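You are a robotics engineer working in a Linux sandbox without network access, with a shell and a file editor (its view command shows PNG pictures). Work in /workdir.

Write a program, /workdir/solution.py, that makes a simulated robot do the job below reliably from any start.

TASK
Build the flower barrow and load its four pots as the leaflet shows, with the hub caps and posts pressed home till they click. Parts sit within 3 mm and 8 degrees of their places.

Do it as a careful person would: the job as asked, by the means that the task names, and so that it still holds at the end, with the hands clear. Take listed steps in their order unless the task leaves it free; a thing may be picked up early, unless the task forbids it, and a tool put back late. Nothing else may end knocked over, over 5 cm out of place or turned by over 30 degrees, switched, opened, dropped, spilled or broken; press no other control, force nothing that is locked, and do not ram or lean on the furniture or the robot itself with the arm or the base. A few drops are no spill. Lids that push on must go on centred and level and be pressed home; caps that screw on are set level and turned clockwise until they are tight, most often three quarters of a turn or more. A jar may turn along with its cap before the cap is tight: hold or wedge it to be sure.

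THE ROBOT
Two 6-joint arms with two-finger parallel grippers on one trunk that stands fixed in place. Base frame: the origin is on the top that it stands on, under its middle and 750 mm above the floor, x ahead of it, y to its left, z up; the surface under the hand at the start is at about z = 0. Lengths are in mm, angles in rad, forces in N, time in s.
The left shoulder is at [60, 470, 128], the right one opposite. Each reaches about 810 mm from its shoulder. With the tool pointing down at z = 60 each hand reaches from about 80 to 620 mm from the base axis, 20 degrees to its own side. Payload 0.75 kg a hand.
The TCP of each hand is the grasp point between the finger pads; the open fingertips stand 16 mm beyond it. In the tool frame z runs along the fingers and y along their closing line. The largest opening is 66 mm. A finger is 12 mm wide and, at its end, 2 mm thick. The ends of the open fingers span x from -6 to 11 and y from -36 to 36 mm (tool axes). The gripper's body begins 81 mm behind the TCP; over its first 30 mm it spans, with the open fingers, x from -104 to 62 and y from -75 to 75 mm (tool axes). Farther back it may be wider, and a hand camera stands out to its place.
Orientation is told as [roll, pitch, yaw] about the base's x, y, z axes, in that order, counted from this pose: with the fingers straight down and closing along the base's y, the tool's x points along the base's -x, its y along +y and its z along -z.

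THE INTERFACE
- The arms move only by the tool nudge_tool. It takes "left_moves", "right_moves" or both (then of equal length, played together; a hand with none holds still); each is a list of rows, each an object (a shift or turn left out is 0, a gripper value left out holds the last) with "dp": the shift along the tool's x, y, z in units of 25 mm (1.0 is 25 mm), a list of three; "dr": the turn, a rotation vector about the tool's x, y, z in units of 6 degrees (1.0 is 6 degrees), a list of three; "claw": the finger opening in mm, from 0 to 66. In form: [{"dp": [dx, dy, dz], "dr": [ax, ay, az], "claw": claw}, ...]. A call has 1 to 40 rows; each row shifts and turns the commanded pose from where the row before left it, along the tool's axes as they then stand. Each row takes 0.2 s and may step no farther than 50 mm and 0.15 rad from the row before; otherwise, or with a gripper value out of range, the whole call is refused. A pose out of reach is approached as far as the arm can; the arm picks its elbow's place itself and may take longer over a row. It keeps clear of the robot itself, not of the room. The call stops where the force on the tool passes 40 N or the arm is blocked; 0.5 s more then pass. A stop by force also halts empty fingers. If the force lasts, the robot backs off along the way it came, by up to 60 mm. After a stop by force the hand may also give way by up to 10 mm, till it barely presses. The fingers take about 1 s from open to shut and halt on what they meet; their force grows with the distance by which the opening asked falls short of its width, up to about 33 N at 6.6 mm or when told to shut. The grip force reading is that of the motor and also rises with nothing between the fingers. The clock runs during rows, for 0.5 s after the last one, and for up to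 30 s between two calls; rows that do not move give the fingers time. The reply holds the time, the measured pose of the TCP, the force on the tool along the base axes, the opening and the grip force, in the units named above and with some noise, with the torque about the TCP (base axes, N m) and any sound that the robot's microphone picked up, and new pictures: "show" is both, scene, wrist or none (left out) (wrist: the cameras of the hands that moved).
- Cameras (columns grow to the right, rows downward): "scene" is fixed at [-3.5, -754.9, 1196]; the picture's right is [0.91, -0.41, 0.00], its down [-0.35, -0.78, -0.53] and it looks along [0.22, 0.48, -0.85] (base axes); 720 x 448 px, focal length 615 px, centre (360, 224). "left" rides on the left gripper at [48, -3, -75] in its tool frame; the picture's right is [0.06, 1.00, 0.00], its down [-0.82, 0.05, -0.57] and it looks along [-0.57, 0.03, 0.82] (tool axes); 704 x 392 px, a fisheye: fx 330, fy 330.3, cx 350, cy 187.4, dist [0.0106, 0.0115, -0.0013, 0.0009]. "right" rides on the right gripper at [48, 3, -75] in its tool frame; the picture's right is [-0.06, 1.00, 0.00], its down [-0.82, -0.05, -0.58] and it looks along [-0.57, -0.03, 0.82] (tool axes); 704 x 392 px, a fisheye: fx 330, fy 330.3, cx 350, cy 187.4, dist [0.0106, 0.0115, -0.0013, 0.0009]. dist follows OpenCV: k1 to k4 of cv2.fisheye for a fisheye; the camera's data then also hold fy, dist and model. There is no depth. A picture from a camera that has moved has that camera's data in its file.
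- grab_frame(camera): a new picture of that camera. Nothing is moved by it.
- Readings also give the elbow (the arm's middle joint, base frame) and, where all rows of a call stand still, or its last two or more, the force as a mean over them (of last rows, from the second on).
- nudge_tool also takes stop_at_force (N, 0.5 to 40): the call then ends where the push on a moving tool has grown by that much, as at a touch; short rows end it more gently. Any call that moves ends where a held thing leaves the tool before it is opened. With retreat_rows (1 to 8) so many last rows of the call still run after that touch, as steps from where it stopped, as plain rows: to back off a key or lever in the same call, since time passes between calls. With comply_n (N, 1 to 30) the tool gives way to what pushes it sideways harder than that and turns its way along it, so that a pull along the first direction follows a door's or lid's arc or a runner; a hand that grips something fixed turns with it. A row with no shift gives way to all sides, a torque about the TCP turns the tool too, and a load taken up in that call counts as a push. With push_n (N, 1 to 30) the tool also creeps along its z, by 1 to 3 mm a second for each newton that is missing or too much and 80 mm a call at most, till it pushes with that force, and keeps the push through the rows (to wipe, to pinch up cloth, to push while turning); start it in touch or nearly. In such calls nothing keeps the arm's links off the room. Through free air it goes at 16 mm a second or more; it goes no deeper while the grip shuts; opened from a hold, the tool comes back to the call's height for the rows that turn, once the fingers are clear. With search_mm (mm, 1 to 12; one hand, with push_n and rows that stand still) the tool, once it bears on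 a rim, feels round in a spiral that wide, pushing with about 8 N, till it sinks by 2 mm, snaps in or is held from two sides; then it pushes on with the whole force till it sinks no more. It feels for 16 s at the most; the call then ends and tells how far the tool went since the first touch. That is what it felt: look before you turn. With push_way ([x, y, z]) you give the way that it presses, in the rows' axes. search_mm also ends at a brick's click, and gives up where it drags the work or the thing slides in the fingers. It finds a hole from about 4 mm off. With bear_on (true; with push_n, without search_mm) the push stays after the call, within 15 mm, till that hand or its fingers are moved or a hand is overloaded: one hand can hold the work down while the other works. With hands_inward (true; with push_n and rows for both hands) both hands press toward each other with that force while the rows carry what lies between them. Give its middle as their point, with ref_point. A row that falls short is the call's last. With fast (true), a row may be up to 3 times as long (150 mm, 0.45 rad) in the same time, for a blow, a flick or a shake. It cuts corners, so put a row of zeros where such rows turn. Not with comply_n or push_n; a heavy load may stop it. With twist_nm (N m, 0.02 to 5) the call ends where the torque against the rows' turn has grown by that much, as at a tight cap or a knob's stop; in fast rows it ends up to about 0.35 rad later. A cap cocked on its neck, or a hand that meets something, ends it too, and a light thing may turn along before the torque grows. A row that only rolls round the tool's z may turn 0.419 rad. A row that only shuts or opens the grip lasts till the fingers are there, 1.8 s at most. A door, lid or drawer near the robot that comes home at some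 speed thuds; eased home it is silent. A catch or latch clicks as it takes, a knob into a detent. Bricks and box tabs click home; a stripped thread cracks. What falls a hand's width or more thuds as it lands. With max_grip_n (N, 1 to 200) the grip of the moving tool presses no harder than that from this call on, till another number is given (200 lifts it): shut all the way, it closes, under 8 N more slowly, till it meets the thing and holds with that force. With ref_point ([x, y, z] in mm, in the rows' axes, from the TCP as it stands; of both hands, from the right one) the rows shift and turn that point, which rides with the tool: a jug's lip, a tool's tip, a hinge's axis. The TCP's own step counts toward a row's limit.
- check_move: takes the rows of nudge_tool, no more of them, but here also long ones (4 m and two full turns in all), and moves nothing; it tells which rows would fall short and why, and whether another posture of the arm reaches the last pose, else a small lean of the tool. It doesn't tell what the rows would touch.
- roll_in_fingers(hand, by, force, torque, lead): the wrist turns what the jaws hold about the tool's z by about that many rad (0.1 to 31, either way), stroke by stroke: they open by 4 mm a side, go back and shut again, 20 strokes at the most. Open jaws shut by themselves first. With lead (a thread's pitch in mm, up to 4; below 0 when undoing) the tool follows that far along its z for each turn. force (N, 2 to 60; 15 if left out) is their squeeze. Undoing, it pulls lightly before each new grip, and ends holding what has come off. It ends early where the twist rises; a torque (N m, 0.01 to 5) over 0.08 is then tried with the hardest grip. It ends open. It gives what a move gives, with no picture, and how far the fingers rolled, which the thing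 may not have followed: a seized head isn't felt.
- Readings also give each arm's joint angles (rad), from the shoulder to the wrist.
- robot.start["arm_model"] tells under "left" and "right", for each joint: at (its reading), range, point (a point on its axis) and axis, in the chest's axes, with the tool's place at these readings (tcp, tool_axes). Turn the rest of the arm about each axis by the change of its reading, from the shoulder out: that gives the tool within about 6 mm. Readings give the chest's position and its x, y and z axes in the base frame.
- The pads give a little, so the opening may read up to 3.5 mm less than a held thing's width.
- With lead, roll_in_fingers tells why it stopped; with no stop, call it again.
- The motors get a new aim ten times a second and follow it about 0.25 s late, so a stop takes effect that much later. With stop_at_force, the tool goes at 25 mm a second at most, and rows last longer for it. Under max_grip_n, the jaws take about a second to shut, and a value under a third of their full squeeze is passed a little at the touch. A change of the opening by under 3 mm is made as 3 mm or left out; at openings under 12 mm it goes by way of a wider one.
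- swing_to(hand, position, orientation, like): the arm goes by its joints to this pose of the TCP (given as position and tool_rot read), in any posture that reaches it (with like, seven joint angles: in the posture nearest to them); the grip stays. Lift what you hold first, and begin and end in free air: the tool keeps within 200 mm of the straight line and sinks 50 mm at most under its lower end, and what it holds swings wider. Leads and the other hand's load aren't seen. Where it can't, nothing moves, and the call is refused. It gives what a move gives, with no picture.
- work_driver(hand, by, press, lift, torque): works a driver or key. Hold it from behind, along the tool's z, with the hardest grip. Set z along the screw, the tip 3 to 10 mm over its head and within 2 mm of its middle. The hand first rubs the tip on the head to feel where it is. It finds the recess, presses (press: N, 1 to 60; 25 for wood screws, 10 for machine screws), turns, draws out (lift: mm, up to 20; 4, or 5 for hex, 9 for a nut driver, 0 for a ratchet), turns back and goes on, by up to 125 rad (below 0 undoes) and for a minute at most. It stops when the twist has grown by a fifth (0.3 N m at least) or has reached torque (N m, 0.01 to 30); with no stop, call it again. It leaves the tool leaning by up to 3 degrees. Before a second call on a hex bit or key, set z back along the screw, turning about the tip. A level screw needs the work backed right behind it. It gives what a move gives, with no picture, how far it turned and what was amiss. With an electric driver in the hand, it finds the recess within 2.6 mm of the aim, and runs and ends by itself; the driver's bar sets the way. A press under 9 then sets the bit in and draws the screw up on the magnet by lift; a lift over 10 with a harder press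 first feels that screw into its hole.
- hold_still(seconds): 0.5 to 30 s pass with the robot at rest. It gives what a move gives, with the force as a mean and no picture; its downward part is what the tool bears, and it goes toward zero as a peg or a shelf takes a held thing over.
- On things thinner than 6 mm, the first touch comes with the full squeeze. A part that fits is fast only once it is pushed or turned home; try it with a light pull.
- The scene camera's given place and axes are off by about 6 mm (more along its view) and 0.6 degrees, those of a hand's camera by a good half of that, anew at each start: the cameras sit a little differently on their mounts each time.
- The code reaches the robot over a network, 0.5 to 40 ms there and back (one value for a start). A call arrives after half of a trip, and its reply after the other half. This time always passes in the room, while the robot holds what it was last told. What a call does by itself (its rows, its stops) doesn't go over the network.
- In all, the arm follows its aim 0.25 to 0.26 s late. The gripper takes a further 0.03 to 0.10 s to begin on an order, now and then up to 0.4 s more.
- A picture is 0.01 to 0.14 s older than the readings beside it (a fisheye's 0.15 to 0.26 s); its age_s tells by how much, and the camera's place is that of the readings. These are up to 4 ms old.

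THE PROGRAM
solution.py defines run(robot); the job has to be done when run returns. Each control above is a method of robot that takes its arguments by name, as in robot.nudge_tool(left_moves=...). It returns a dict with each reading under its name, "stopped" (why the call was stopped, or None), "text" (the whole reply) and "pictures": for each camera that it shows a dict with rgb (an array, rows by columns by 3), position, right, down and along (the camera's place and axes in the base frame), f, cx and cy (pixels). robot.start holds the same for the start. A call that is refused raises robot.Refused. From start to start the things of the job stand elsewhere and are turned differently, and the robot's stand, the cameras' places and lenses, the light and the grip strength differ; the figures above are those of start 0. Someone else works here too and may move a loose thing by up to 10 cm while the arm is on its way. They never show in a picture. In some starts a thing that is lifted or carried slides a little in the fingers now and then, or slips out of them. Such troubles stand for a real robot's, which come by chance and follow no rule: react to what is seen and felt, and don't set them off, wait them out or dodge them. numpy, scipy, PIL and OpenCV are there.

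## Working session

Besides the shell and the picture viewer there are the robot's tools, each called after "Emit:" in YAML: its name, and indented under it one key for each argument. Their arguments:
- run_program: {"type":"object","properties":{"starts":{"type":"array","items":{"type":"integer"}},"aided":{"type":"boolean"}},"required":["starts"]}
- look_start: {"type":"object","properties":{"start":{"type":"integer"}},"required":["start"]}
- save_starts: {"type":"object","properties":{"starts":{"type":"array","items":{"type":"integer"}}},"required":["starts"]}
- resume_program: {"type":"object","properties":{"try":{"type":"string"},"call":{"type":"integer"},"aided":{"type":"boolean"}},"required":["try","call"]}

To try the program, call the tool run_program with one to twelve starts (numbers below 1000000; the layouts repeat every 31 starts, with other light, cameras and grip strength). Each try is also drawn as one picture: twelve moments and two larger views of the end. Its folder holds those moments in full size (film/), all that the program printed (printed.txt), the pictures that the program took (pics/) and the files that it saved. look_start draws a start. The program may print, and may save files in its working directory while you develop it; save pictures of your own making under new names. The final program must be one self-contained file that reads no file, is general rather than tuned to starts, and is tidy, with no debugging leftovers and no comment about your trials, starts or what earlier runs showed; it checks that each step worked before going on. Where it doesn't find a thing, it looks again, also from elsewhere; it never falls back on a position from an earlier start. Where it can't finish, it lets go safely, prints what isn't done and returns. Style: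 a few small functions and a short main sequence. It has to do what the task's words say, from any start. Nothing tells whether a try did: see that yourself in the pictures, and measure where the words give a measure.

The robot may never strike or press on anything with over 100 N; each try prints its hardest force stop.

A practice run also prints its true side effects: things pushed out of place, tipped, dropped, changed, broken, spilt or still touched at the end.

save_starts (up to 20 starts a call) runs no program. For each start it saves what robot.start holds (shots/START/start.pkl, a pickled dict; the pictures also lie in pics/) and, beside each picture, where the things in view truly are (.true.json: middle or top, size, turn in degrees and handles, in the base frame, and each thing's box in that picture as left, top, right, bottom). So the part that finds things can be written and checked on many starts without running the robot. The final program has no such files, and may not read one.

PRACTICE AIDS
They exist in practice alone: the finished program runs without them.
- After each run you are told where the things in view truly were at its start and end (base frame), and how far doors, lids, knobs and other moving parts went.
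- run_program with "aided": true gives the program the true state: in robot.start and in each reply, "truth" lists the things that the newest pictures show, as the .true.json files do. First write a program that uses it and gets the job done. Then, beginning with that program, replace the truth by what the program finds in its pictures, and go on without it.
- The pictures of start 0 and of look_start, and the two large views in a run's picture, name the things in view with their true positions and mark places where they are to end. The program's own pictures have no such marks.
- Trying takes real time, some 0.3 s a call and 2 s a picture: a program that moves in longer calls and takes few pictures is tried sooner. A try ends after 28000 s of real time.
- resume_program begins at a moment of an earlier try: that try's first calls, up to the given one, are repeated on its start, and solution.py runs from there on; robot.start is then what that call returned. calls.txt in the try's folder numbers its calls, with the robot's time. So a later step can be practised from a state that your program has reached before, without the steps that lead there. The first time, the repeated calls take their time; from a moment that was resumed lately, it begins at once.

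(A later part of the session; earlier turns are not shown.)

Emit:
run_program:
  starts: [108,109,110,111,112,113,114,115,116,117,118,119]
  aided: true

```text
start 108: the program did not end by itself; ended at 2220 s after 849 calls; force stops 0; side effects: barrow body is still touched; picture: runs/026_start108/film.png
truly, at the start (base frame, mm): barrow body middle [357.0, -79.0, 27.0], turned -174.0 degrees; pink wheel middle [304.0, 171.0, 37.0], turned -107.0 degrees; picket rail middle [146.0, 178.0, 28.0], turned -107.0 degrees; pink wheel middle [279.0, 89.0, 37.0], turned -107.0 degrees; picket rail middle [189.0, 165.0, 28.0], turned -107.0 degrees; white flower pot middle [276.0, -286.0, 25.0], turned 145.0 degrees; blue flower pot middle [111.0, -60.0, 25.0], turned -80.0 degrees; yellow flower pot middle [246.0, -187.0, 25.0], turned 78.0 degrees; purple flower pot middle [376.0, -442.0, 25.0], turned 176.0 degrees; striped awning middle [545.0, -273.0, 12.0], turned 174.0 degrees; shop sign middle [227.0, 99.0, 28.0], turned -107.0 degrees; hub cap middle [177.0, -117.0, 8.0], turned 66.0 degrees; awning post middle [258.0, 201.0, 74.0], turned -107.0 degrees; hub cap middle [313.0, -162.0, 8.0], turned 84.0 degrees; awning post middle [242.0, 148.0, 74.0], turned -107.0 degrees; drilled block middle [218.0, 156.0, 10.0], turned -107.0 degrees
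truly, at the end (base frame, mm): barrow body middle [187.0, -42.0, 27.0], turned 150.0 degrees; pink wheel middle [304.0, 171.0, 37.0], turned -107.0 degrees; picket rail middle [146.0, 178.0, 28.0], turned -107.0 degrees; pink wheel middle [279.0, 89.0, 37.0], turned -107.0 degrees; picket rail middle [189.0, 165.0, 28.0], turned -107.0 degrees; white flower pot middle [276.0, -286.0, 25.0], turned 145.0 degrees; blue flower pot middle [111.0, -60.0, 25.0], turned -80.0 degrees; yellow flower pot middle [246.0, -187.0, 25.0], turned 78.0 degrees; purple flower pot middle [376.0, -442.0, 25.0], turned 176.0 degrees; striped awning middle [203.0, -22.0, 112.0], turned -17.0 degrees; shop sign middle [226.0, 99.0, 28.0], turned -107.0 degrees; hub cap middle [177.0, -117.0, 8.0], turned 66.0 degrees; awning post middle [114.0, 4.0, 109.0], turned -122.0 degrees; hub cap middle [313.0, -162.0, 8.0], turned 84.0 degrees; awning post middle [120.0, -188.0, 6.0], turned -135.0 degrees; drilled block middle [218.0, 156.0, 10.0], turned -107.0 degrees
CLICKS post 1 0
WATCHDOG

start 109: the program ran to its end; ended at 784 s after 320 calls; force stops 0; side effects: none; picture: runs/026_start109/film.png
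truly, at the start (base frame, mm): barrow body middle [291.0, 66.0, 27.0], turned -157.0 degrees; pink wheel middle [381.0, 384.0, 37.0], turned -84.0 degrees; picket rail middle [233.0, 327.0, 28.0], turned -84.0 degrees; pink wheel middle [390.0, 298.0, 37.0], turned -84.0 degrees; picket rail middle [278.0, 332.0, 28.0], turned -84.0 degrees; white flower pot middle [-11.0, -164.0, 25.0], turned 54.0 degrees; blue flower pot middle [373.0, -192.0, 25.0], turned -66.0 degrees; yellow flower pot middle [143.0, -248.0, 25.0], turned 67.0 degrees; purple flower pot middle [258.0, -139.0, 25.0], turned -6.0 degrees; striped awning middle [516.0, -310.0, 12.0], turned 159.0 degrees; shop sign middle [338.0, 286.0, 28.0], turned -84.0 degrees; hub cap middle [169.0, -190.0, 8.0], turned -179.0 degrees; awning post middle [327.0, 392.0, 74.0], turned -84.0 degrees; hub cap middle [182.0, -120.0, 8.0], turned 59.0 degrees; awning post middle [333.0, 338.0, 74.0], turned -84.0 degrees; drilled block middle [308.0, 335.0, 10.0], turned -84.0 degrees
truly, at the end (base frame, mm): barrow body middle [216.0, 26.0, 27.0], turned -179.0 degrees; pink wheel middle [381.0, 384.0, 37.0], turned -84.0 degrees; picket rail middle [233.0, 327.0, 28.0], turned -84.0 degrees; pink wheel middle [294.0, -28.0, 29.0], turned -179.0 degrees; picket rail middle [278.0, 332.0, 28.0], turned -84.0 degrees; white flower pot middle [-11.0, -164.0, 25.0], turned 54.0 degrees; blue flower pot middle [373.0, -192.0, 25.0], turned -66.0 degrees; yellow flower pot middle [143.0, -248.0, 25.0], turned 67.0 degrees; purple flower pot middle [258.0, -139.0, 25.0], turned -6.0 degrees; striped awning middle [516.0, -310.0, 12.0], turned 159.0 degrees; shop sign middle [338.0, 286.0, 28.0], turned -84.0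 degrees; hub cap middle [168.0, -191.0, 8.0], turned -178.0 degrees; awning post middle [327.0, 392.0, 74.0], turned -84.0 degrees; hub cap middle [294.0, -41.0, 30.0], turned 1.0 degrees; awning post middle [333.0, 338.0, 74.0], turned -84.0 degrees; drilled block middle [308.0, 335.0, 10.0], turned -84.0 degrees
END | jobs 2 failed [] calls 320 looks 72 t 784 real 721 cpu 45
pecks WC
drops ['cap 1', 'cap 1', 'cap 1']
troubles ['167:e is no way to fit the cap 1', '226:e is no way to fit the cap 1']

start 110: the program ran to its end; ended at 963 s after 379 calls; force stops 0; side effects: none; picture: runs/026_start110/film.png
truly, at the start (base frame, mm): barrow body middle [331.0, -43.0, 27.0], turned 80.0 degrees; pink wheel middle [338.0, 410.0, 37.0], turned -54.0 degrees; picket rail middle [239.0, 287.0, 28.0], turned -54.0 degrees; pink wheel middle [389.0, 341.0, 37.0], turned -54.0 degrees; picket rail middle [275.0, 314.0, 28.0], turned -54.0 degrees; white flower pot middle [63.0, -84.0, 25.0], turned 11.0 degrees; blue flower pot middle [410.0, -263.0, 25.0], turned -110.0 degrees; yellow flower pot middle [281.0, -235.0, 25.0], turned 53.0 degrees; purple flower pot middle [177.0, -41.0, 25.0], turned 119.0 degrees; striped awning middle [424.0, -400.0, 12.0], turned -2.0 degrees; shop sign middle [350.0, 304.0, 28.0], turned -54.0 degrees; hub cap middle [424.0, -147.0, 8.0], turned 60.0 degrees; awning post middle [287.0, 390.0, 74.0], turned -54.0 degrees; hub cap middle [103.0, -199.0, 8.0], turned 12.0 degrees; awning post middle [319.0, 346.0, 74.0], turned -54.0 degrees; flower barrow leaflet middle [560.0, 95.0, 133.0], turned -92.0 degrees
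truly, at the end (base frame, mm): barrow body middle [253.0, -6.0, 27.0], turned -16.0 degrees; picket rail middle [238.0, 287.0, 28.0], turned -54.0 degrees; pink wheel middle [196.0, 70.0, 30.0], turned -17.0 degrees; picket rail middle [275.0, 313.0, 28.0], turned -54.0 degrees; white flower pot middle [63.0, -84.0, 25.0], turned 11.0 degrees; blue flower pot middle [410.0, -263.0, 25.0], turned -110.0 degrees; yellow flower pot middle [281.0, -235.0, 25.0], turned 53.0 degrees; purple flower pot middle [220.0, -340.0, 25.0], turned -45.0 degrees; striped awning middle [424.0, -400.0, 12.0], turned -2.0 degrees; shop sign middle [350.0, 304.0, 28.0], turned -54.0 degrees; hub cap middle [199.0, 82.0, 30.0], turned 164.0 degrees; awning post middle [287.0, 390.0, 74.0], turned -54.0 degrees; hub cap middle [103.0, -199.0, 8.0], turned 12.0 degrees; awning post middle [319.0, 346.0, 74.0], turned -54.0 degrees; drilled block middle [299.0, 331.0, 10.0], turned -54.0 degrees
END | jobs 2 failed [] calls 379 looks 93 t 963 real 916 cpu 64
pecks WC
drops ['cap 1', 'cap 1', 'cap 1']
troubles ['255:e is no way to fit the cap 1', '276:e is no way to fit the cap 1', '294:e is no way to fit the cap 1']

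start 111: the program ran to its end; ended at 1050 s after 443 calls; force stops 0; side effects: none; picture: runs/026_start111/film.png
truly, at the start (base frame, mm): barrow body middle [405.0, -33.0, 27.0], turned 91.0 degrees; pink wheel middle [321.0, 266.0, 37.0], turned -110.0 degrees; picket rail middle [163.0, 280.0, 28.0], turned -110.0 degrees; pink wheel middle [291.0, 185.0, 37.0], turned -110.0 degrees; picket rail middle [205.0, 265.0, 28.0], turned -110.0 degrees; white flower pot middle [537.0, -325.0, 25.0], turned -161.0 degrees; blue flower pot middle [143.0, 16.0, 25.0], turned -121.0 degrees; yellow flower pot middle [212.0, -441.0, 25.0], turned 151.0 degrees; purple flower pot middle [257.0, -185.0, 25.0], turned 71.0 degrees; striped awning middle [436.0, -339.0, 12.0], turned -88.0 degrees; shop sign middle [239.0, 197.0, 28.0], turned -110.0 degrees; hub cap middle [149.0, -225.0, 8.0], turned -139.0 degrees; awning post middle [276.0, 298.0, 74.0], turned -110.0 degrees; hub cap middle [196.0, -160.0, 8.0], turned 92.0 degrees; awning post middle [257.0, 246.0, 74.0], turned -110.0 degrees; drilled block middle [234.0, 255.0, 10.0], turned -110.0 degrees
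truly, at the end (base frame, mm): barrow body middle [244.0, 13.0, 27.0], turned -16.0 degrees; pink wheel middle [320.0, 266.0, 37.0], turned -110.0 degrees; picket rail middle [215.0, -12.0, 62.0], turned 164.0 degrees; pink wheel middle [292.0, 185.0, 37.0], turned -110.0 degrees; picket rail middle [232.0, 50.0, 62.0], turned -16.0 degrees; white flower pot middle [537.0, -325.0, 25.0], turned -161.0 degrees; blue flower pot middle [292.0, -284.0, 25.0], turned 150.0 degrees; yellow flower pot middle [212.0, -441.0, 25.0], turned 151.0 degrees; purple flower pot middle [257.0, -185.0, 25.0], turned 71.0 degrees; striped awning middle [436.0, -339.0, 12.0], turned -88.0 degrees; shop sign middle [239.0, 198.0, 28.0], turned -110.0 degrees; hub cap middle [149.0, -225.0, 8.0], turned -139.0 degrees; awning post middle [275.0, 298.0, 74.0], turned -110.0 degrees; hub cap middle [196.0, -160.0, 8.0], turned 92.0 degrees; awning post middle [240.0, 51.0, 6.0], turned -118.0 degrees; drilled block middle [233.0, 255.0, 10.0], turned -110.0 degrees
CLICKS post 1 0
END | jobs 2 failed ['post 1'] calls 443 looks 126 t 1050 real 961 cpu 66
pecks RRR
drops ['rail 1', 'post 1']
troubles ["154:rail 1 isn't home", '276:right arm was short of its goal', '299:e is no way to fit the post 1', "332:fingers didn't close on the post 1", '373:right arm was short of its goal', "395:post 1 can't be moved", '415:e is no way to fit the post 1']

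start 112: the program ran to its end; ended at 1655 s after 662 calls; force stops 0; side effects: none; picture: runs/026_start112/film.png
truly, at the start (base frame, mm): barrow body middle [293.0, 2.0, 27.0], turned 169.0 degrees; pink wheel middle [355.0, 248.0, 37.0], turned -94.0 degrees; picket rail middle [200.0, 219.0, 28.0], turned -94.0 degrees; pink wheel middle [349.0, 162.0, 37.0], turned -94.0 degrees; picket rail middle [244.0, 216.0, 28.0], turned -94.0 degrees; white flower pot middle [90.0, -291.0, 25.0], turned -38.0 degrees; blue flower pot middle [331.0, -314.0, 25.0], turned 117.0 degrees; yellow flower pot middle [473.0, -201.0, 25.0], turned -177.0 degrees; purple flower pot middle [198.0, -365.0, 25.0], turned -113.0 degrees; striped awning middle [198.0, -110.0, 12.0], turned 179.0 degrees; shop sign middle [295.0, 160.0, 28.0], turned -94.0 degrees; hub cap middle [389.0, -280.0, 8.0], turned -71.0 degrees; awning post middle [304.0, 266.0, 74.0], turned -94.0 degrees; hub cap middle [307.0, -507.0, 8.0], turned 117.0 degrees; awning post middle [299.0, 212.0, 74.0], turned -94.0 degrees; drilled block middle [274.0, 214.0, 10.0], turned -94.0 degrees
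truly, at the end (base frame, mm): barrow body middle [256.0, 4.0, 27.0], turned -14.0 degrees; pink wheel middle [356.0, 248.0, 37.0], turned -94.0 degrees; picket rail middle [222.0, -7.0, 57.0], turned -26.0 degrees; pink wheel middle [349.0, 162.0, 37.0], turned -94.0 degrees; picket rail middle [243.0, 40.0, 62.0], turned -14.0 degrees; white flower pot middle [90.0, -291.0, 25.0], turned -38.0 degrees; blue flower pot middle [331.0, -314.0, 25.0], turned 117.0 degrees; yellow flower pot middle [473.0, -201.0, 25.0], turned -177.0 degrees; purple flower pot middle [198.0, -365.0, 25.0], turned -113.0 degrees; striped awning middle [199.0, -163.0, 12.0], turned -180.0 degrees; shop sign middle [296.0, 160.0, 28.0], turned -94.0 degrees; hub cap middle [389.0, -280.0, 8.0], turned -71.0 degrees; awning post middle [304.0, 266.0, 74.0], turned -94.0 degrees; hub cap middle [307.0, -507.0, 8.0], turned 117.0 degrees; awning post middle [131.0, 35.0, 108.0], turned -164.0 degrees; little flower pot middle [325.0, 505.0, 19.0], turned -90.0 degrees
END | jobs 2 failed ['rail 1'] calls 662 looks 220 t 1655 real 1496 cpu 178
pecks RRP
drops ['rail 1', 'rail 2']
troubles ["200:rail 1 can't be found", '239:e is no way to fit the rail 1', '283:e is no way to fit the rail 1', '311:e is no way to fit the rail 1', '330:e is no way to fit the rail 1', '349:e is no room to work on the barrow', '424:e is no way to fit the rail 2', '442:e is no way to fit the rail 2', '462:e is no way to fit the rail 2', "520:rail 2 isn't home"]

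start 113: the program ran to its end; ended at 2070 s after 777 calls; force stops 0; side effects: none; picture: runs/026_start113/film.png
truly, at the start (base frame, mm): barrow body middle [260.0, 88.0, 27.0], turned 159.0 degrees; pink wheel middle [296.0, 384.0, 37.0], turned -64.0 degrees; picket rail middle [175.0, 281.0, 28.0], turned -64.0 degrees; pink wheel middle [333.0, 307.0, 37.0], turned -64.0 degrees; picket rail middle [216.0, 301.0, 28.0], turned -64.0 degrees; white flower pot middle [174.0, -81.0, 25.0], turned 176.0 degrees; blue flower pot middle [-8.0, -349.0, 25.0], turned -19.0 degrees; yellow flower pot middle [224.0, -311.0, 25.0], turned 157.0 degrees; purple flower pot middle [317.0, -125.0, 25.0], turned 2.0 degrees; striped awning middle [395.0, -168.0, 12.0], turned -90.0 degrees; shop sign middle [288.0, 278.0, 28.0], turned -64.0 degrees; hub cap middle [484.0, -199.0, 8.0], turned 57.0 degrees; awning post middle [241.0, 374.0, 74.0], turned -64.0 degrees; hub cap middle [236.0, -448.0, 8.0], turned 176.0 degrees; awning post middle [265.0, 325.0, 74.0], turned -64.0 degrees; drilled block middle [243.0, 314.0, 10.0], turned -64.0 degrees
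truly, at the end (base frame, mm): barrow body middle [248.0, 16.0, 27.0], turned 16.0 degrees; pink wheel middle [296.0, 384.0, 37.0], turned -64.0 degrees; picket rail middle [175.0, 281.0, 28.0], turned -64.0 degrees; pink wheel middle [333.0, 307.0, 37.0], turned -64.0 degrees; picket rail middle [216.0, 301.0, 28.0], turned -64.0 degrees; white flower pot middle [261.0, -227.0, 25.0], turned -120.0 degrees; blue flower pot middle [-8.0, -349.0, 25.0], turned -19.0 degrees; yellow flower pot middle [224.0, -311.0, 25.0], turned 157.0 degrees; purple flower pot middle [317.0, -125.0, 25.0], turned 5.0 degrees; striped awning middle [186.0, -53.0, 93.0], turned -30.0 degrees; shop sign middle [287.0, 278.0, 28.0], turned -64.0 degrees; hub cap middle [484.0, -199.0, 8.0], turned 57.0 degrees; awning post middle [286.0, 299.0, 26.0], turned -151.0 degrees; hub cap middle [236.0, -448.0, 8.0], turned 176.0 degrees; awning post middle [122.0, -18.0, 109.0], turned -112.0 degrees; drilled block middle [243.0, 314.0, 10.0], turned -64.0 degrees
CLICKS post 2 1
EXC Trouble("the awning can't be found") | jobs 1 failed ['post 2', 'awning'] calls 777 looks 279 t 2070 real 1855 cpu 181
pecks PA
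drops ['post 2', 'awning']
troubles ["170:post 2 isn't where it was", '188:e is no way to fit the post 2', "212:post 2 isn't where it was", '221:right arm was short of its goal', "263:post 2 isn't where it was", '306:e is no way to fit the post 2', '342:and can get a look at the awning', "412:awning isn't home", "475:awning can't be found", "549:awning can't be found"]

start 114: the program did not end by itself; ended at 2171 s after 906 calls; force stops 0; side effects: none; picture: runs/026_start114/film.png
truly, at the start (base frame, mm): barrow body middle [248.0, 4.0, 27.0], turned 32.0 degrees; pink wheel middle [329.0, 305.0, 37.0], turned -94.0 degrees; picket rail middle [174.0, 275.0, 28.0], turned -94.0 degrees; pink wheel middle [324.0, 219.0, 37.0], turned -94.0 degrees; picket rail middle [219.0, 272.0, 28.0], turned -94.0 degrees; white flower pot middle [423.0, -168.0, 25.0], turned 144.0 degrees; blue flower pot middle [238.0, -230.0, 25.0], turned -122.0 degrees; yellow flower pot middle [316.0, -337.0, 25.0], turned -23.0 degrees; purple flower pot middle [318.0, -194.0, 25.0], turned -96.0 degrees; striped awning middle [503.0, -363.0, 12.0], turned 176.0 degrees; shop sign middle [270.0, 216.0, 28.0], turned -94.0 degrees; hub cap middle [189.0, -384.0, 8.0], turned 111.0 degrees; awning post middle [277.0, 323.0, 74.0], turned -94.0 degrees; hub cap middle [40.0, -152.0, 8.0], turned 170.0 degrees; awning post middle [274.0, 268.0, 74.0], turned -94.0 degrees; flower barrow leaflet middle [599.0, 10.0, 133.0], turned -96.0 degrees
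truly, at the end (base frame, mm): barrow body middle [249.0, -14.0, 27.0], turned -15.0 degrees; pink wheel middle [328.0, 307.0, 37.0], turned -94.0 degrees; picket rail middle [172.0, 276.0, 28.0], turned -93.0 degrees; pink wheel middle [322.0, 220.0, 37.0], turned -94.0 degrees; picket rail middle [217.0, 273.0, 28.0], turned -94.0 degrees; white flower pot middle [423.0, -168.0, 25.0], turned 144.0 degrees; blue flower pot middle [238.0, -230.0, 25.0], turned -122.0 degrees; yellow flower pot middle [316.0, -337.0, 25.0], turned -23.0 degrees; purple flower pot middle [318.0, -194.0, 25.0], turned -96.0 degrees; striped awning middle [230.0, -8.0, 117.0], turned -15.0 degrees; shop sign middle [269.0, 218.0, 28.0], turned -94.0 degrees; awning post middle [405.0, 120.0, 6.0], turned -46.0 degrees; hub cap middle [40.0, -152.0, 8.0], turned 170.0 degrees; awning post middle [131.0, 17.0, 109.0], turned -90.0 degrees; flower barrow leaflet middle [599.0, 10.0, 133.0], turned -96.0 degrees; little flower pot middle [325.0, 505.0, 19.0], turned -90.0 degrees
CLICKS post 2 1
WATCHDOG

start 115: the program ran to its end; ended at 746 s after 308 calls; force stops 0; side effects: none; picture: runs/026_start115/film.png
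truly, at the start (base frame, mm): barrow body middle [338.0, 73.0, 27.0], turned -5.0 degrees; pink wheel middle [296.0, 357.0, 37.0], turned -56.0 degrees; picket rail middle [191.0, 238.0, 28.0], turned -56.0 degrees; pink wheel middle [344.0, 285.0, 37.0], turned -56.0 degrees; picket rail middle [228.0, 263.0, 28.0], turned -56.0 degrees; white flower pot middle [412.0, -43.0, 25.0], turned -3.0 degrees; blue flower pot middle [289.0, -23.0, 25.0], turned -152.0 degrees; yellow flower pot middle [399.0, -135.0, 25.0], turned 114.0 degrees; purple flower pot middle [169.0, -44.0, 25.0], turned 70.0 degrees; striped awning middle [391.0, -375.0, 12.0], turned -116.0 degrees; shop sign middle [303.0, 250.0, 28.0], turned -56.0 degrees; hub cap middle [281.0, -419.0, 8.0], turned 22.0 degrees; awning post middle [244.0, 340.0, 74.0], turned -56.0 degrees; hub cap middle [216.0, -105.0, 8.0], turned 178.0 degrees; awning post middle [274.0, 294.0, 74.0], turned -56.0 degrees; drilled block middle [253.0, 280.0, 10.0], turned -56.0 degrees
truly, at the end (base frame, mm): barrow body middle [223.0, 20.0, 27.0], turned -3.0 degrees; pink wheel middle [296.0, 357.0, 37.0], turned -56.0 degrees; picket rail middle [191.0, 238.0, 28.0], turned -56.0 degrees; pink wheel middle [150.0, 80.0, 29.0], turned -4.0 degrees; picket rail middle [229.0, 263.0, 28.0], turned -56.0 degrees; white flower pot middle [412.0, -43.0, 25.0], turned -3.0 degrees; blue flower pot middle [272.0, -265.0, 25.0], turned 58.0 degrees; yellow flower pot middle [399.0, -135.0, 25.0], turned 114.0 degrees; purple flower pot middle [298.0, -166.0, 25.0], turned 98.0 degrees; striped awning middle [391.0, -375.0, 12.0], turned -116.0 degrees; shop sign middle [303.0, 251.0, 28.0], turned -56.0 degrees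; hub cap middle [281.0, -419.0, 8.0], turned 22.0 degrees; awning post middle [244.0, 340.0, 74.0], turned -56.0 degrees; hub cap middle [150.0, 93.0, 30.0], turned 177.0 degrees; awning post middle [274.0, 294.0, 74.0], turned -56.0 degrees; drilled block middle [254.0, 280.0, 10.0], turned -56.0 degrees
END | jobs 2 failed [] calls 308 looks 70 t 746 real 698 cpu 38
pecks WC
drops ['cap 1', 'cap 1', 'cap 1']
troubles []

start 116: the program ran to its end; ended at 1471 s after 639 calls; force stops 1, the hardest at 49 N; side effects: none; picture: runs/026_start116/film.png
truly, at the start (base frame, mm): barrow body middle [174.0, 124.0, 27.0], turned 177.0 degrees; pink wheel middle [315.0, 355.0, 37.0], turned -76.0 degrees; picket rail middle [176.0, 279.0, 28.0], turned -76.0 degrees; pink wheel middle [335.0, 271.0, 37.0], turned -76.0 degrees; picket rail middle [220.0, 290.0, 28.0], turned -76.0 degrees; white flower pot middle [263.0, -326.0, 25.0], turned -82.0 degrees; blue flower pot middle [218.0, -19.0, 25.0], turned -15.0 degrees; yellow flower pot middle [202.0, -93.0, 25.0], turned -96.0 degrees; purple flower pot middle [356.0, 16.0, 25.0], turned -149.0 degrees; striped awning middle [418.0, -394.0, 12.0], turned -114.0 degrees; shop sign middle [285.0, 253.0, 28.0], turned -76.0 degrees; hub cap middle [160.0, -246.0, 8.0], turned 44.0 degrees; awning post middle [260.0, 357.0, 74.0], turned -76.0 degrees; hub cap middle [97.0, -325.0, 8.0], turned -16.0 degrees; awning post middle [273.0, 303.0, 74.0], turned -76.0 degrees; drilled block middle [249.0, 297.0, 10.0], turned -76.0 degrees
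truly, at the end (base frame, mm): barrow body middle [241.0, 0.0, 27.0], turned -17.0 degrees; pink wheel middle [313.0, 355.0, 37.0], turned -77.0 degrees; picket rail middle [174.0, 280.0, 28.0], turned -76.0 degrees; pink wheel middle [334.0, 271.0, 37.0], turned -76.0 degrees; picket rail middle [218.0, 291.0, 28.0], turned -76.0 degrees; white flower pot middle [263.0, -326.0, 25.0], turned -82.0 degrees; blue flower pot middle [262.0, -215.0, 25.0], turned 53.0 degrees; yellow flower pot middle [202.0, -93.0, 25.0], turned -96.0 degrees; purple flower pot middle [362.0, -240.0, 25.0], turned 158.0 degrees; striped awning middle [394.0, -422.0, 12.0], turned 180.0 degrees; shop sign middle [282.0, 449.0, 2.0], turned 45.0 degrees; hub cap middle [160.0, -246.0, 8.0], turned 44.0 degrees; awning post middle [282.0, -422.0, 6.0], turned -91.0 degrees; hub cap middle [97.0, -325.0, 8.0], turned -16.0 degrees; awning post middle [118.0, 37.0, 108.0], turned 167.0 degrees; little flower pot middle [275.0, 555.0, 19.0], turned -90.0 degrees
CLICKS post 2 1
END | jobs 1 failed ['post 2', 'awning', 'sign'] calls 639 looks 159 t 1471 real 1366 cpu 75
pecks PPpPP
drops ['post 2', 'awning', 'sign']
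troubles ['193:left arm was stopped in row 1 (left hand): the', "228:left arm can't go straight to its goal", '269:post 2 has missed its seat', '311:post 2 has missed its seat', '342:post 2 has missed its seat', "356:body isn't where it was", '424:and can get a look at the awning', '435:and can get a look at the awning', '446:and can get a look at the awning', '457:and can get a look at the awning']

start 117: the program ran to its end; ended at 954 s after 358 calls; force stops 0; side effects: barrow body is still touched; barrow post is still touched; picture: runs/026_start117/film.png
truly, at the start (base frame, mm): barrow body middle [124.0, -59.0, 27.0], turned 95.0 degrees; pink wheel middle [303.0, 219.0, 37.0], turned -121.0 degrees; picket rail middle [151.0, 262.0, 28.0], turned -121.0 degrees; pink wheel middle [260.0, 145.0, 37.0], turned -121.0 degrees; picket rail middle [190.0, 239.0, 28.0], turned -121.0 degrees; white flower pot middle [16.0, -133.0, 25.0], turned 110.0 degrees; blue flower pot middle [333.0, -83.0, 25.0], turned 167.0 degrees; yellow flower pot middle [179.0, -294.0, 25.0], turned -94.0 degrees; purple flower pot middle [183.0, -380.0, 25.0], turned 61.0 degrees; striped awning middle [348.0, -286.0, 12.0], turned -92.0 degrees; shop sign middle [211.0, 166.0, 28.0], turned -121.0 degrees; hub cap middle [441.0, -362.0, 8.0], turned 43.0 degrees; awning post middle [265.0, 259.0, 74.0], turned -121.0 degrees; hub cap middle [221.0, -176.0, 8.0], turned 77.0 degrees; awning post middle [237.0, 211.0, 74.0], turned -121.0 degrees; drilled block middle [216.0, 224.0, 10.0], turned -121.0 degrees
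truly, at the end (base frame, mm): barrow body middle [276.0, 490.0, 43.0], turned 37.0 degrees; pink wheel middle [303.0, 219.0, 37.0], turned -121.0 degrees; picket rail middle [151.0, 262.0, 28.0], turned -121.0 degrees; pink wheel middle [260.0, 145.0, 37.0], turned -121.0 degrees; picket rail middle [190.0, 239.0, 28.0], turned -121.0 degrees; white flower pot middle [16.0, -133.0, 25.0], turned 110.0 degrees; blue flower pot middle [333.0, -83.0, 25.0], turned 167.0 degrees; yellow flower pot middle [179.0, -294.0, 25.0], turned -94.0 degrees; purple flower pot middle [183.0, -380.0, 25.0], turned 61.0 degrees; striped awning middle [348.0, -286.0, 12.0], turned -92.0 degrees; shop sign middle [211.0, 166.0, 28.0], turned -121.0 degrees; hub cap middle [441.0, -362.0, 8.0], turned 43.0 degrees; awning post middle [265.0, 259.0, 74.0], turned -121.0 degrees; hub cap middle [221.0, -176.0, 8.0], turned 77.0 degrees; awning post middle [130.0, -222.0, 29.0], turned -71.0 degrees
EXC Trouble("the left arm can't go straight to its goal") | jobs 0 failed ['post 1'] calls 358 looks 117 t 954 real 1023 cpu 45
pecks P
drops ['post 1']
troubles ["118:fingers didn't close on the post 1", '184:post 1 has missed its seat', '212:and can get a look at the body', "228:body can't be found", '243:and can get a look at the body', "266:body can't be found", '274:and can get a look at the body', "306:body can't be found", '322:and can get a look at the body', "350:body can't be found"]

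start 118: the program ran to its end; ended at 476 s after 184 calls; force stops 0; side effects: none; picture: runs/026_start118/film.png
truly, at the start (base frame, mm): barrow body middle [263.0, 62.0, 27.0], turned 1.0 degrees; pink wheel middle [382.0, 253.0, 37.0], turned -101.0 degrees; picket rail middle [224.0, 244.0, 28.0], turned -101.0 degrees; pink wheel middle [365.0, 168.0, 37.0], turned -101.0 degrees; picket rail middle [269.0, 235.0, 28.0], turned -101.0 degrees; white flower pot middle [454.0, -344.0, 25.0], turned 23.0 degrees; blue flower pot middle [291.0, -147.0, 25.0], turned -168.0 degrees; yellow flower pot middle [254.0, -388.0, 25.0], turned 174.0 degrees; purple flower pot middle [109.0, -283.0, 25.0], turned -144.0 degrees; striped awning middle [551.0, -319.0, 12.0], turned 83.0 degrees; shop sign middle [312.0, 173.0, 28.0], turned -101.0 degrees; hub cap middle [390.0, -137.0, 8.0], turned 127.0 degrees; awning post middle [333.0, 278.0, 74.0], turned -101.0 degrees; hub cap middle [347.0, -300.0, 8.0], turned 85.0 degrees; awning post middle [322.0, 224.0, 74.0], turned -101.0 degrees; drilled block middle [298.0, 229.0, 10.0], turned -101.0 degrees
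truly, at the end (base frame, mm): barrow body middle [206.0, -18.0, 27.0], turned -166.0 degrees; pink wheel middle [382.0, 253.0, 37.0], turned -101.0 degrees; picket rail middle [224.0, 244.0, 28.0], turned -101.0 degrees; pink wheel middle [294.0, -54.0, 29.0], turned 14.0 degrees; picket rail middle [269.0, 235.0, 28.0], turned -101.0 degrees; white flower pot middle [454.0, -344.0, 25.0], turned 23.0 degrees; blue flower pot middle [291.0, -147.0, 25.0], turned -168.0 degrees; yellow flower pot middle [254.0, -388.0, 25.0], turned 174.0 degrees; purple flower pot middle [109.0, -283.0, 25.0], turned -144.0 degrees; striped awning middle [551.0, -319.0, 12.0], turned 83.0 degrees; shop sign middle [312.0, 173.0, 28.0], turned -101.0 degrees; hub cap middle [390.0, -137.0, 8.0], turned 127.0 degrees; awning post middle [333.0, 278.0, 74.0], turned -101.0 degrees; hub cap middle [297.0, -66.0, 30.0], turned -166.0 degrees; awning post middle [322.0, 224.0, 74.0], turned -101.0 degrees; pot house middle [425.0, 540.0, 27.0], turned -115.0 degrees
END | jobs 2 failed [] calls 184 looks 49 t 476 real 456 cpu 25
pecks WC
drops []
troubles ["123:cap 1 isn't where it was"]

start 119: the program ran to its end; ended at 1724 s after 734 calls; force stops 0; side effects: barrow sign is still touched; picture: runs/026_start119/film.png
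truly, at the start (base frame, mm): barrow body middle [310.0, -79.0, 27.0], turned 13.0 degrees; pink wheel middle [406.0, 229.0, 37.0], turned -99.0 degrees; picket rail middle [248.0, 212.0, 28.0], turned -99.0 degrees; pink wheel middle [393.0, 144.0, 37.0], turned -99.0 degrees; picket rail middle [293.0, 205.0, 28.0], turned -99.0 degrees; white flower pot middle [272.0, -267.0, 25.0], turned -93.0 degrees; blue flower pot middle [140.0, 74.0, 25.0], turned 117.0 degrees; yellow flower pot middle [77.0, -62.0, 25.0], turned -108.0 degrees; purple flower pot middle [233.0, -364.0, 25.0], turned 44.0 degrees; striped awning middle [456.0, -375.0, 12.0], turned 175.0 degrees; shop sign middle [339.0, 146.0, 28.0], turned -99.0 degrees; hub cap middle [369.0, -233.0, 8.0], turned -129.0 degrees; awning post middle [356.0, 251.0, 74.0], turned -99.0 degrees; hub cap middle [127.0, -236.0, 8.0], turned 129.0 degrees; awning post middle [347.0, 197.0, 74.0], turned -99.0 degrees; drilled block middle [322.0, 201.0, 10.0], turned -99.0 degrees
truly, at the end (base frame, mm): barrow body middle [211.0, -9.0, 27.0], turned -179.0 degrees; pink wheel middle [410.0, 228.0, 37.0], turned -102.0 degrees; picket rail middle [251.0, 216.0, 28.0], turned -102.0 degrees; pink wheel middle [392.0, 144.0, 37.0], turned -102.0 degrees; picket rail middle [295.0, 207.0, 28.0], turned -102.0 degrees; white flower pot middle [272.0, -267.0, 25.0], turned -93.0 degrees; blue flower pot middle [140.0, 74.0, 25.0], turned 117.0 degrees; yellow flower pot middle [148.0, -314.0, 25.0], turned -37.0 degrees; purple flower pot middle [233.0, -364.0, 25.0], turned 44.0 degrees; striped awning middle [298.0, -63.0, 93.0], turned -130.0 degrees; shop sign middle [236.0, 419.0, 275.0], turned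 -179.0 degrees; hub cap middle [369.0, -233.0, 8.0], turned -129.0 degrees; awning post middle [282.0, 100.0, 6.0], turned 85.0 degrees; hub cap middle [127.0, -236.0, 8.0], turned 129.0 degrees; awning post middle [343.0, -5.0, 109.0], turned 91.0 degrees; little flower pot middle [275.0, 505.0, 19.0], turned -90.0 degrees
CLICKS post 2 1
CLICKS awning 1
END | jobs 1 failed ['post 2', 'awning', 'sign'] calls 734 looks 202 t 1724 real 1543 cpu 107
pecks PPA
drops ['post 1', 'post 2', 'awning']
troubles ['117:post 1 has missed its seat', "226:fingers didn't close on the post 2", '259:e is no way to fit the post 2', '284:e is no way to fit the post 2', '292:e is no way to fit the post 2', "323:fingers didn't close on the post 2", "341:post 2 can't be moved", "370:fingers didn't close on the awning", "450:awning isn't home", '545:e is no way to fit the awning']
```

```bash
cd /workdir; cp -r src src_026; cd dev; python t35.py 026 2>&1 | cut -c1-200 | grep -v " cap "; cd ..; for s in 108 111 113 114 116 117 119; do echo == $s; grep -E "JOB|TROUBLE|examined|DROPPED|GIVE|snap|-> found .*post" runs/026_start$s/log.txt | sed 's/  */ /g' | cut -c1-190 | grep -v "TROUBLE.*DROPPED" | awk '/JOB awning/{exit}1' | head -24; done
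```

```text
108 93 post 1 from [361 -43 234] #31(421,-3,6 t90)
108 474 awning from [ 503 -211  125] #167(535,-235,12 t0) #174(229,-30,216 t0) #176(229,-30,175 t0) #178(230,-29,167 t0) #180(231,-31,119 t24)
111 106 rail 1 from [195 198 115] #34(165,269,36 t0) #37(207,-15,122 t2) #39(216,-18,75 t1) #40(216,-15,62 t1)
111 260 post 1 from [205 120 167] #70(240,51,6 t90)
112 111 rail 1 from [224 -27 130] #34(222,-7,57 t91)
112 405 rail 2 from [266  95 113] #145(222,-7,57 t91) #145(242,190,32 t4)
113 148 post 2 from [293 320 167] #39(286,299,26 t90)
113 349 awning from [ 314 -158  310] #109(235,-138,336 t74) #111(230,10,215 t0) #113(228,10,173 t0) #115(229,9,162 t0)
114 111 post 1 from [145  -6 183] #33(364,130,6 t90)
114 335 post 2 from [317 203 173] #92(358,260,22 t109)
114 625 awning from [ 516 -360  201] #166(514,-361,12 t0) #168(232,-3,210 t1) #170(229,-8,176 t0) #172(230,-8,162 t0) #174(222,-4,118 t26)
116 164 post 2 from [330 193 193] #42(325,212,21 t107) #49(318,206,20 t106)
116 396 awning from [ 393 -152  143] #96(430,-247,12 t0) #103(282,-421,285 t3) #106(283,-422,281 t3) #107(282,-421,277 t8)
116 515 sign from [269 385 252] #115(282,449,2 t90)
117 97 post 1 from [302 297 292] #31(333,317,6 t90) #41(437,256,26 t85) #42(438,258,6 t90) #43(439,256,44 t89) #44(121,-40,155 t0)
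119 128 post 1 from [241 419 288] #35(316,410,6 t90) #42(318,410,46 t90) #43(335,22,149 t0) #44(337,21,119 t4) #45(336,21,109 t1)
119 197 post 2 from [255  57 167] #49(283,110,6 t90) #56(282,100,6 t90)
119 399 awning from [ 468 -324  315] #92(473,-416,12 t0) #99(230,-7,214 t0) #101(231,-7,177 t0) #103(231,-6,162 t0) #105(241,-8,118 t26)
== 108
 43 129.1 -> examined q 0.91 [378.6 -75.7 0. ] [est-true [0.7 1.1 0. ] yaw 0.0 tilt 0.0/0] 428/0.75/t0 428/0.75/t0 last 692/0.91/t0
 79 209.1 === JOB post 1 real 192s cpu 16s
 93 231.6 !! stopped: DROPPED the post 1 at [361.3 -43.5 234.9] 
 124 309.1 -> examined q 0.00 [171.5 86.4 5.9] [est-true [ -34.9 -130.2 -68.1] yaw 0.1 tilt 90.0/0] 14/0.00/t89 11/0.00/t89 11/0.00/t90 last 0/0.00/t89
 141 356.0 -> examined q 0.43 [127.1 98.1 25.9] [est-true [ -79.4 -119.4 -48.1] yaw -0.8 tilt 90.0/0] -18/0.43/t89 -19/0.39/t90 -21/0.44/t89 last -4/0.00/t91
 177 464.7 -> examined q 0.55 [ 159. -540.6 4.1] [est-true [-208.1 -538.7 1.2] yaw -3.4 tilt 86.7/90] -18/0.48/t89 -26/0.44/t89 -46/0.43/t89 last 8/0.55/t86
 177 464.7 === JOB post 1 real 401s cpu 33s
 180 474.8 TROUBLE the post 1 isn't where it was
 198 514.6 -> examined q 0.57 [367. -2.2 5.9] [est-true [ 0. 2.7 -0.1] yaw -0.0 tilt 90.0/90] 56/0.57/t90 53/0.56/t90 24/0.52/t90 last 14/0.53/t90
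 198 514.6 === JOB post 1 real 445s cpu 36s
 220 567.3 TROUBLE the post 1 isn't where it was
 239 614.5 -> examined q 0.46 [ 225.4 -532.7 5.9] [est-true [ 159.4 -344.4 -0.1] yaw 45.3 tilt 90.0/90] -27/0.46/t89 -31/0.43/t89 -38/0.43/t89 last -41/0.45/t93
 255 655.5 -> examined q 0.30 [212.8 247.9 9. ] [est-true [-94.1 68.4 -57.1] yaw -7.9 tilt 81.6/0] -129/0.17/t90 -141/0.18/t90 -147/0.16/t90 last -62/0.30/t81
 269 704.7 -> examined q 0.29 [161.4 317.2 5.9] [est-true [-112.3 64.5 -68.1] yaw -89.9 tilt 90.0/0] -74/0.29/t90 -80/0.29/t90 -84/0.29/t89 last -96/0.27/t89
 285 756.4 -> examined q 0.27 [ 518.5 -632.3 5.9] [est-true [ 398.3 -390.3 -0.1] yaw -44.8 tilt 90.0/90] -124/0.27/t90 -131/0.24/t90 -133/0.25/t90 last -117/0.30/t93
 323 880.8 -> examined q 0.64 [149.6 255.4 5.9] [est-true [-56.5 39.7 -68.1] yaw 1.2 tilt 90.0/0] 33/0.64/t89 31/0.62/t89 15/0.56/t90 last 11/0.49/t83
 323 880.8 === JOB post 1 real 754s cpu 59s
 323 880.8 TROUBLE there is no way to fit the post 1
 342 926.3 -> examined q 0.47 [ 157.2 -235.2 3.9] [est-true [-0.6 -8.7 -3. ] yaw -0.5 tilt 90.9/90] -50/0.39/t90 -52/0.40/t90 -59/0.38/t89 last -9/0.47/t90
 354 958.0 -> examined q 0.74 [181. 82.1 5.9] [est-true [ -25.4 -134.8 -68.1] yaw -0.1 tilt 90.0/0] 35/0.74/t90 19/0.55/t89 -13/0.50/t90 last 10/0.27/t91
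 354 958.0 === JOB post 1 real 822s cpu 66s
 354 958.0 TROUBLE the post 1 can't be moved
 374 1006.5 -> examined q 0.29 [ 198.9 -533. 5.9] [est-true [ 76.3 -398.9 -0.1] yaw -47.8 tilt 90.0/90] -107/0.29/t90 -109/0.27/t90 -112/0.27/t90 last -107/0.26/t96
 386 1038.4 -> examined q 0.65 [209.6 246.9 25. ] [est-true [-62.5 -6.1 -44.8] yaw -88.2 tilt 85.5/0] -42/0.38/t89 -59/0.34/t90 -62/0.36/t90 last 45/0.65/t85
== 111
 45 115.9 -> examined q 0.90 [408.9 -59.8 -0.1] [est-true [ 3.5 -5.8 -0.1] yaw -0.1 tilt 0.0/0] 659/0.90/t0 659/0.90/t0 last 435/0.76/t0
 95 240.2 === JOB rail 1 real 217s cpu 17s
 106 263.4 !! stopped: DROPPED the rail 1 at [195.8 198.5 115.6] 
 117 286.9 === JOB rail 1 real 256s cpu 19s
 154 367.8 TROUBLE the rail 1 isn't home
 166 397.4 === JOB rail 1 real 360s cpu 25s
 207 481.4 === JOB rail 2 real 445s cpu 33s
 243 549.2 === JOB post 1 real 528s cpu 35s
 260 584.3 !! stopped: DROPPED the post 1 at [205.9 120.2 167. ] 
 276 619.1 TROUBLE the right arm was short of its goal
 299 680.1 -> examined q 0.56 [ -74.9 -109. 5.9] [est-true [-315.1 -106. -0.1] yaw -61.8 tilt 90.0/90] 27/0.56/t89 14/0.53/t90 -26/0.45/t89 last 38/0.57/t90
 299 680.1 === JOB post 1 real 651s cpu 41s
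 299 680.1 TROUBLE there is no way to fit the post 1
 321 741.9 -> examined q 0.50 [ 272.5 -586.5 5.9] [est-true [ -21.5 -637.1 -0.1] yaw 27.5 tilt 90.0/90] 17/0.49/t90 17/0.50/t89 12/0.51/t90 last 7/0.50/t91
 321 741.9 === JOB post 1 real 703s cpu 46s
 332 771.1 TROUBLE the fingers didn't close on the post 1
 354 829.5 -> examined q 0.50 [ 316.9 -587. 5.9] [est-true [ 22.9 -638. -0.1] yaw 28.0 tilt 90.0/90] 7/0.50/t90 7/0.49/t89 -11/0.45/t89 last -9/0.45/t91
 366 856.3 -> examined q 0.53 [ 304.6 -609.4 5.9] [est-true [ 10.6 -660.3 -0.1] yaw 27.8 tilt 90.0/90] 34/0.53/t90 29/0.54/t90 27/0.56/t89 last 17/0.52/t94
 366 856.3 === JOB post 1 real 799s cpu 53s
 373 884.6 TROUBLE the right arm was short of its goal
 395 941.6 -> examined q 0.62 [286.9 25. 5.9] [est-true [-1. -1.1 -0.1] yaw 0.5 tilt 90.0/90] 75/0.62/t89 42/0.56/t89 35/0.56/t89 last 73/0.64/t89
 395 941.6 === JOB post 1 real 867s cpu 57s
 395 941.6 TROUBLE the post 1 can't be moved
 415 984.4 -> examined q 0.74 [313.8 313.3 5.9] [est-true [-11.9 33.8 -68.1] yaw -0.0 tilt 90.0/0] 68/0.74/t90 62/0.74/t90 61/0.72/t90 last 13/0.50/t87
== 113
 43 130.2 -> examined q 0.90 [281.4 82.9 0.1] [est-true [1.7 2.1 0.1] yaw 0.7 tilt 0.0/0] 713/0.90/t0 713/0.90/t0 last 483/0.80/t0
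 93 255.7 === JOB post 1 real 222s cpu 15s
 123 313.5 !! None heard: snap
 138 341.5 === JOB post 2 real 324s cpu 17s
 148 357.9 !! stopped: DROPPED the post 2 at [293.6 320.6 167.1] 
 167 397.7 -> examined q 0.62 [263. 214.1 30.5] [est-true [-50.9 -38.7 6.5] yaw 2.0 tilt 87.9/90] 18/0.59/t89 12/0.51/t90 1/0.51/t89 last 43/0.62/t87
 167 397.7 === JOB post 2 real 374s cpu 20s
 170 410.4 TROUBLE the post 2 isn't where it was
 188 454.2 -> examined q 0.67 [295.6 432.1 11.1] [est-true [ 35.5 85.8 -12.2] yaw -0.3 tilt 87.1/90] -5/0.48/t89 -9/0.45/t89 -10/0.48/t90 last 29/0.67/t87
 188 454.2 === JOB post 2 real 423s cpu 24s
 188 454.2 TROUBLE there is no way to fit the post 2
 208 503.4 -> examined q 0.57 [ 394.3 -529. 5.8] [est-true [ 214.3 -510.7 -102.2] yaw 29.7 tilt 90.0/0] 21/0.57/t90 17/0.54/t90 2/0.50/t90 last 27/0.54/t91
 208 503.4 === JOB post 2 real 467s cpu 27s
 212 521.5 TROUBLE the post 2 isn't where it was
 221 539.3 TROUBLE the right arm was short of its goal
 244 600.5 -> examined q 0.47 [138.6 -67.4 5.9] [est-true [ 65.8 -39.3 -102.1] yaw 38.7 tilt 90.0/0] -20/0.47/t90 -23/0.44/t89 -26/0.45/t90 last -5/0.50/t88
 260 644.5 -> examined q 0.55 [ 363.9 -538.7 5.9] [est-true [ 291.9 -519.5 -102.1] yaw 29.2 tilt 90.0/0] 15/0.55/t89 -14/0.51/t90 -14/0.51/t90 last 1/0.50/t89
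 260 644.5 === JOB post 2 real 598s cpu 37s
 263 657.2 TROUBLE the post 2 isn't where it was
 281 694.9 -> examined q 0.21 [ 395.7 -641.7 5.9] [est-true [ 269.2 -568.7 -102.1] yaw -60.4 tilt 90.0/0] -143/0.21/t89 -153/0.20/t90 -153/0.22/t90 last -149/0.21/t88
 294 735.3 -> examined q 0.45 [ 357.8 -529.5 5.9] [est-true [ 177.8 -511.3 -102.1] yaw 29.8 tilt 90.0/0] -6/0.45/t90 -9/0.44/t90 -10/0.44/t89 last -29/0.40/t87
 306 768.0 -> examined q 0.71 [192. 198.9 5.9] [est-true [-45.6 -76.2 -20.1] yaw 87.2 tilt 90.0/90] 54/0.71/t89 53/0.71/t89 33/0.64/t90 last 60/0.82/t88
 306 768.0 === JOB post 2 real 708s cpu 46s
 306 768.0 TROUBLE there is no way to fit the post 2
== 114
 41 121.7 -> examined q 0.89 [230.5 -6.8 -0. ] [est-true [ 0.3 0.5 -0. ] yaw 0.3 tilt 0.0/0] 623/0.89/t0 623/0.89/t0 last 415/0.81/t0
 69 194.2 TROUBLE the left arm was stopped in row 1 (left hand): the held thing left the tool; the commanded pose is now the measured one
 93 239.6 === JOB post 1 real 219s cpu 17s
 111 278.7 !! stopped: DROPPED the post 1 at [145.2 -6.3 183. ] 
 133 328.7 -> examined q 0.75 [327.9 348.9 5.9] [est-true [ -2. 27.1 -68.1] yaw 0.6 tilt 90.0/0] 60/0.75/t89 59/0.74/t89 59/0.69/t90 last 63/0.77/t90
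 133 328.7 === JOB post 1 real 298s cpu 20s
 150 366.4 TROUBLE there is no way to fit the post 1
 158 380.9 === JOB post 1 real 338s cpu 23s
 158 380.9 TROUBLE there is no way to fit the post 1
 179 425.6 -> examined q 0.60 [142.6 262.2 14.7] [est-true [-122.5 -10.7 -68.5] yaw 82.5 tilt 99.8/0] -1/0.49/t90 -6/0.48/t89 -7/0.48/t89 last 35/0.60/t99
 179 425.6 === JOB post 1 real 379s cpu 28s
 179 425.6 TROUBLE there is no way to fit the post 1
 202 479.5 -> examined q 0.39 [ 181.7 -583.4 5.9] [est-true [-128.3 -713.3 -0.1] yaw 52.2 tilt 90.0/90] -55/0.39/t90 -63/0.36/t90 -65/0.37/t90 last -44/0.41/t85
 226 555.5 === JOB post 1 real 498s cpu 40s
 229 567.7 TROUBLE the post 1 isn't where it was
 239 589.7 === JOB post 1 real 522s cpu 41s
 243 605.7 TROUBLE the post 1 isn't where it was
 265 657.7 -> examined q 0.56 [330.5 173.2 5.9] [est-true [-0.8 0.2 -0.1] yaw -0.7 tilt 90.0/90] 50/0.56/t89 -38/0.40/t89 -41/0.44/t90 last -3/0.53/t90
 265 657.7 === JOB post 1 real 581s cpu 45s
 311 755.8 !! None heard: snap
 324 778.4 === JOB post 2 real 708s cpu 47s
 335 800.0 !! stopped: DROPPED the post 2 at [317.6 203.5 173.8] 
 359 859.3 -> examined q 0.64 [146.2 191.3 5.9] [est-true [-157.9 -72.2 -16.1] yaw -47.8 tilt 90.0/109] 48/0.64/t89 44/0.65/t90 43/0.65/t90 last 62/0.73/t88
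 359 859.3 === JOB post 2 real 780s cpu 51s
== 116
 45 146.5 -> examined q 0.92 [203.2 124.4 -0. ] [est-true [ 8.2 1.3 -0. ] yaw 0.7 tilt 0.0/0] 674/0.92/t0 674/0.92/t0 last 429/0.77/t0
 114 295.2 === JOB post 1 real 250s cpu 18s
 141 346.5 !! None heard: snap
 154 369.5 === JOB post 2 real 334s cpu 19s
 164 387.3 !! stopped: DROPPED the post 2 at [330.4 193.9 193.1] 
 183 425.5 -> examined q 0.51 [323.4 294.9 5.9] [est-true [ 15.9 31.8 -15.1] yaw -48.1 tilt 90.0/107] 3/0.51/t89 -5/0.47/t90 -7/0.49/t89 last -7/0.48/t96
 183 425.5 === JOB post 2 real 381s cpu 22s
 193 447.4 TROUBLE the left arm was stopped in row 1 (left hand): the force on the tool passed its limit at 49 N (the readings are from after the stop); the commanded pose is now the measure
 215 504.2 -> examined q 0.55 [342.3 165.3 5.9] [est-true [ 7.2 10.5 -14.1] yaw 2.4 tilt 90.0/106] 7/0.55/t89 5/0.54/t89 -1/0.49/t90 last 19/0.54/t73
 215 504.2 === JOB post 2 real 454s cpu 27s
 228 542.2 TROUBLE the left arm can't go straight to its goal
 237 559.6 === JOB post 2 real 514s cpu 28s
 269 627.4 TROUBLE the post 2 has missed its seat
 280 646.5 === JOB post 2 real 620s cpu 33s
 311 698.5 TROUBLE the post 2 has missed its seat
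 322 717.4 === JOB post 2 real 708s cpu 35s
 342 753.0 TROUBLE the post 2 has missed its seat
 353 770.3 === JOB post 2 real 777s cpu 36s
 356 778.8 TROUBLE the body isn't where it was
 356 778.8 GIVE UP post 2
 387 851.6 -> examined q 0.68 [ 343.2 -423.5 5.8] [est-true [ 7.2 -0.8 -0.2] yaw 0.2 tilt 90.0/90] 113/0.68/t90 111/0.76/t90 111/0.76/t90 last 135/0.78/t89
== 117
 45 146.0 -> examined q 0.92 [131.7 -79.3 -0.1] [est-true [ 5.8 0.6 -0.1] yaw 0.3 tilt 0.0/0] 666/0.92/t0 666/0.92/t0 last 469/0.79/t0
 78 231.2 === JOB post 1 real 212s cpu 16s
 97 272.7 !! stopped: DROPPED the post 1 at [302.2 297.7 292.5] 
 109 297.7 === JOB post 1 real 271s cpu 18s
 118 314.4 TROUBLE the fingers didn't close on the post 1
 136 354.4 -> examined q 0.61 [299.7 349.8 11.2] [est-true [ 7.1 -2.7 0.6] yaw -0.2 tilt 94.9/90] 28/0.57/t90 5/0.51/t90 0/0.51/t90 last 60/0.61/t94
 136 354.4 === JOB post 1 real 315s cpu 21s
 184 456.3 TROUBLE the post 1 has missed its seat
 212 531.4 TROUBLE no hand can get a look at the body
 228 578.5 TROUBLE the body can't be found
 243 614.0 TROUBLE no hand can get a look at the body
 266 683.9 TROUBLE the body can't be found
 274 698.0 TROUBLE no hand can get a look at the body
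 306 792.2 TROUBLE the body can't be found
 322 828.1 TROUBLE no hand can get a look at the body
 350 932.3 TROUBLE the body can't be found
 350 932.3 GIVE UP post 1
 358 954.0 TROUBLE the left arm can't go straight to its goal
== 119
 43 128.7 -> examined q 0.89 [289.2 -86. 0. ] [est-true [-0.3 -2.5 0. ] yaw -0.6 tilt 0.0/0] 676/0.89/t0 676/0.89/t0 last 389/0.72/t0
 89 240.3 === JOB post 1 real 219s cpu 16s
 117 295.3 TROUBLE the post 1 has missed its seat
 128 317.1 !! stopped: DROPPED the post 1 at [241.1 419.1 288.8] 
 145 354.7 -> examined q 0.68 [275.8 405.2 5.9] [est-true [13.7 -1.4 -0.1] yaw -0.3 tilt 90.0/90] 69/0.68/t90 -36/0.42/t90 -57/0.38/t90 last 79/0.72/t91
 145 354.7 === JOB post 1 real 340s cpu 20s
 174 412.2 !! None heard: snap
 187 437.7 === JOB post 2 real 435s cpu 21s
 197 461.5 !! stopped: DROPPED the post 2 at [255.7 57.3 167.9] 
 217 508.7 -> examined q 0.61 [358.4 285.3 16.8] [est-true [ 22.1 183.8 9.3] yaw -5.1 tilt 91.6/90] -20/0.47/t90 -35/0.42/t90 -47/0.42/t90 last 34/0.61/t91
 217 508.7 === JOB post 2 real 494s cpu 25s
 226 527.9 TROUBLE the fingers didn't close on the post 2
 244 573.1 -> examined q 0.88 [238.1 258. 5.9] [est-true [-52.9 104.7 -0.1] yaw 85.5 tilt 90.0/90] 74/0.88/t89 71/0.85/t89 70/0.85/t89 last 58/0.73/t89
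 244 573.1 === JOB post 2 real 546s cpu 28s
 259 598.8 TROUBLE there is no way to fit the post 2
 268 619.2 === JOB post 2 real 582s cpu 29s
 284 647.2 TROUBLE there is no way to fit the post 2
 292 661.0 === JOB post 2 real 619s cpu 31s
 292 661.0 TROUBLE there is no way to fit the post 2
 310 705.1 -> examined q 0.51 [304.5 108. 11.9] [est-true [-31.3 11. 9.4] yaw 2.0 tilt 86.3/90] -33/0.42/t90 -38/0.40/t90 -57/0.33/t89 last -4/0.51/t86
 310 705.1 === JOB post 2 real 656s cpu 34s
 323 736.9 TROUBLE the fingers didn't close on the post 2
 341 778.7 -> examined q 0.70 [337.2 91.6 5.9] [est-true [ 1.4 -3.4 -0.1] yaw -0.3 tilt 90.0/90] 75/0.70/t90 71/0.66/t90 -37/0.41/t89 last 76/0.69/t89
 341 778.7 === JOB post 2 real 735s cpu 38s
```

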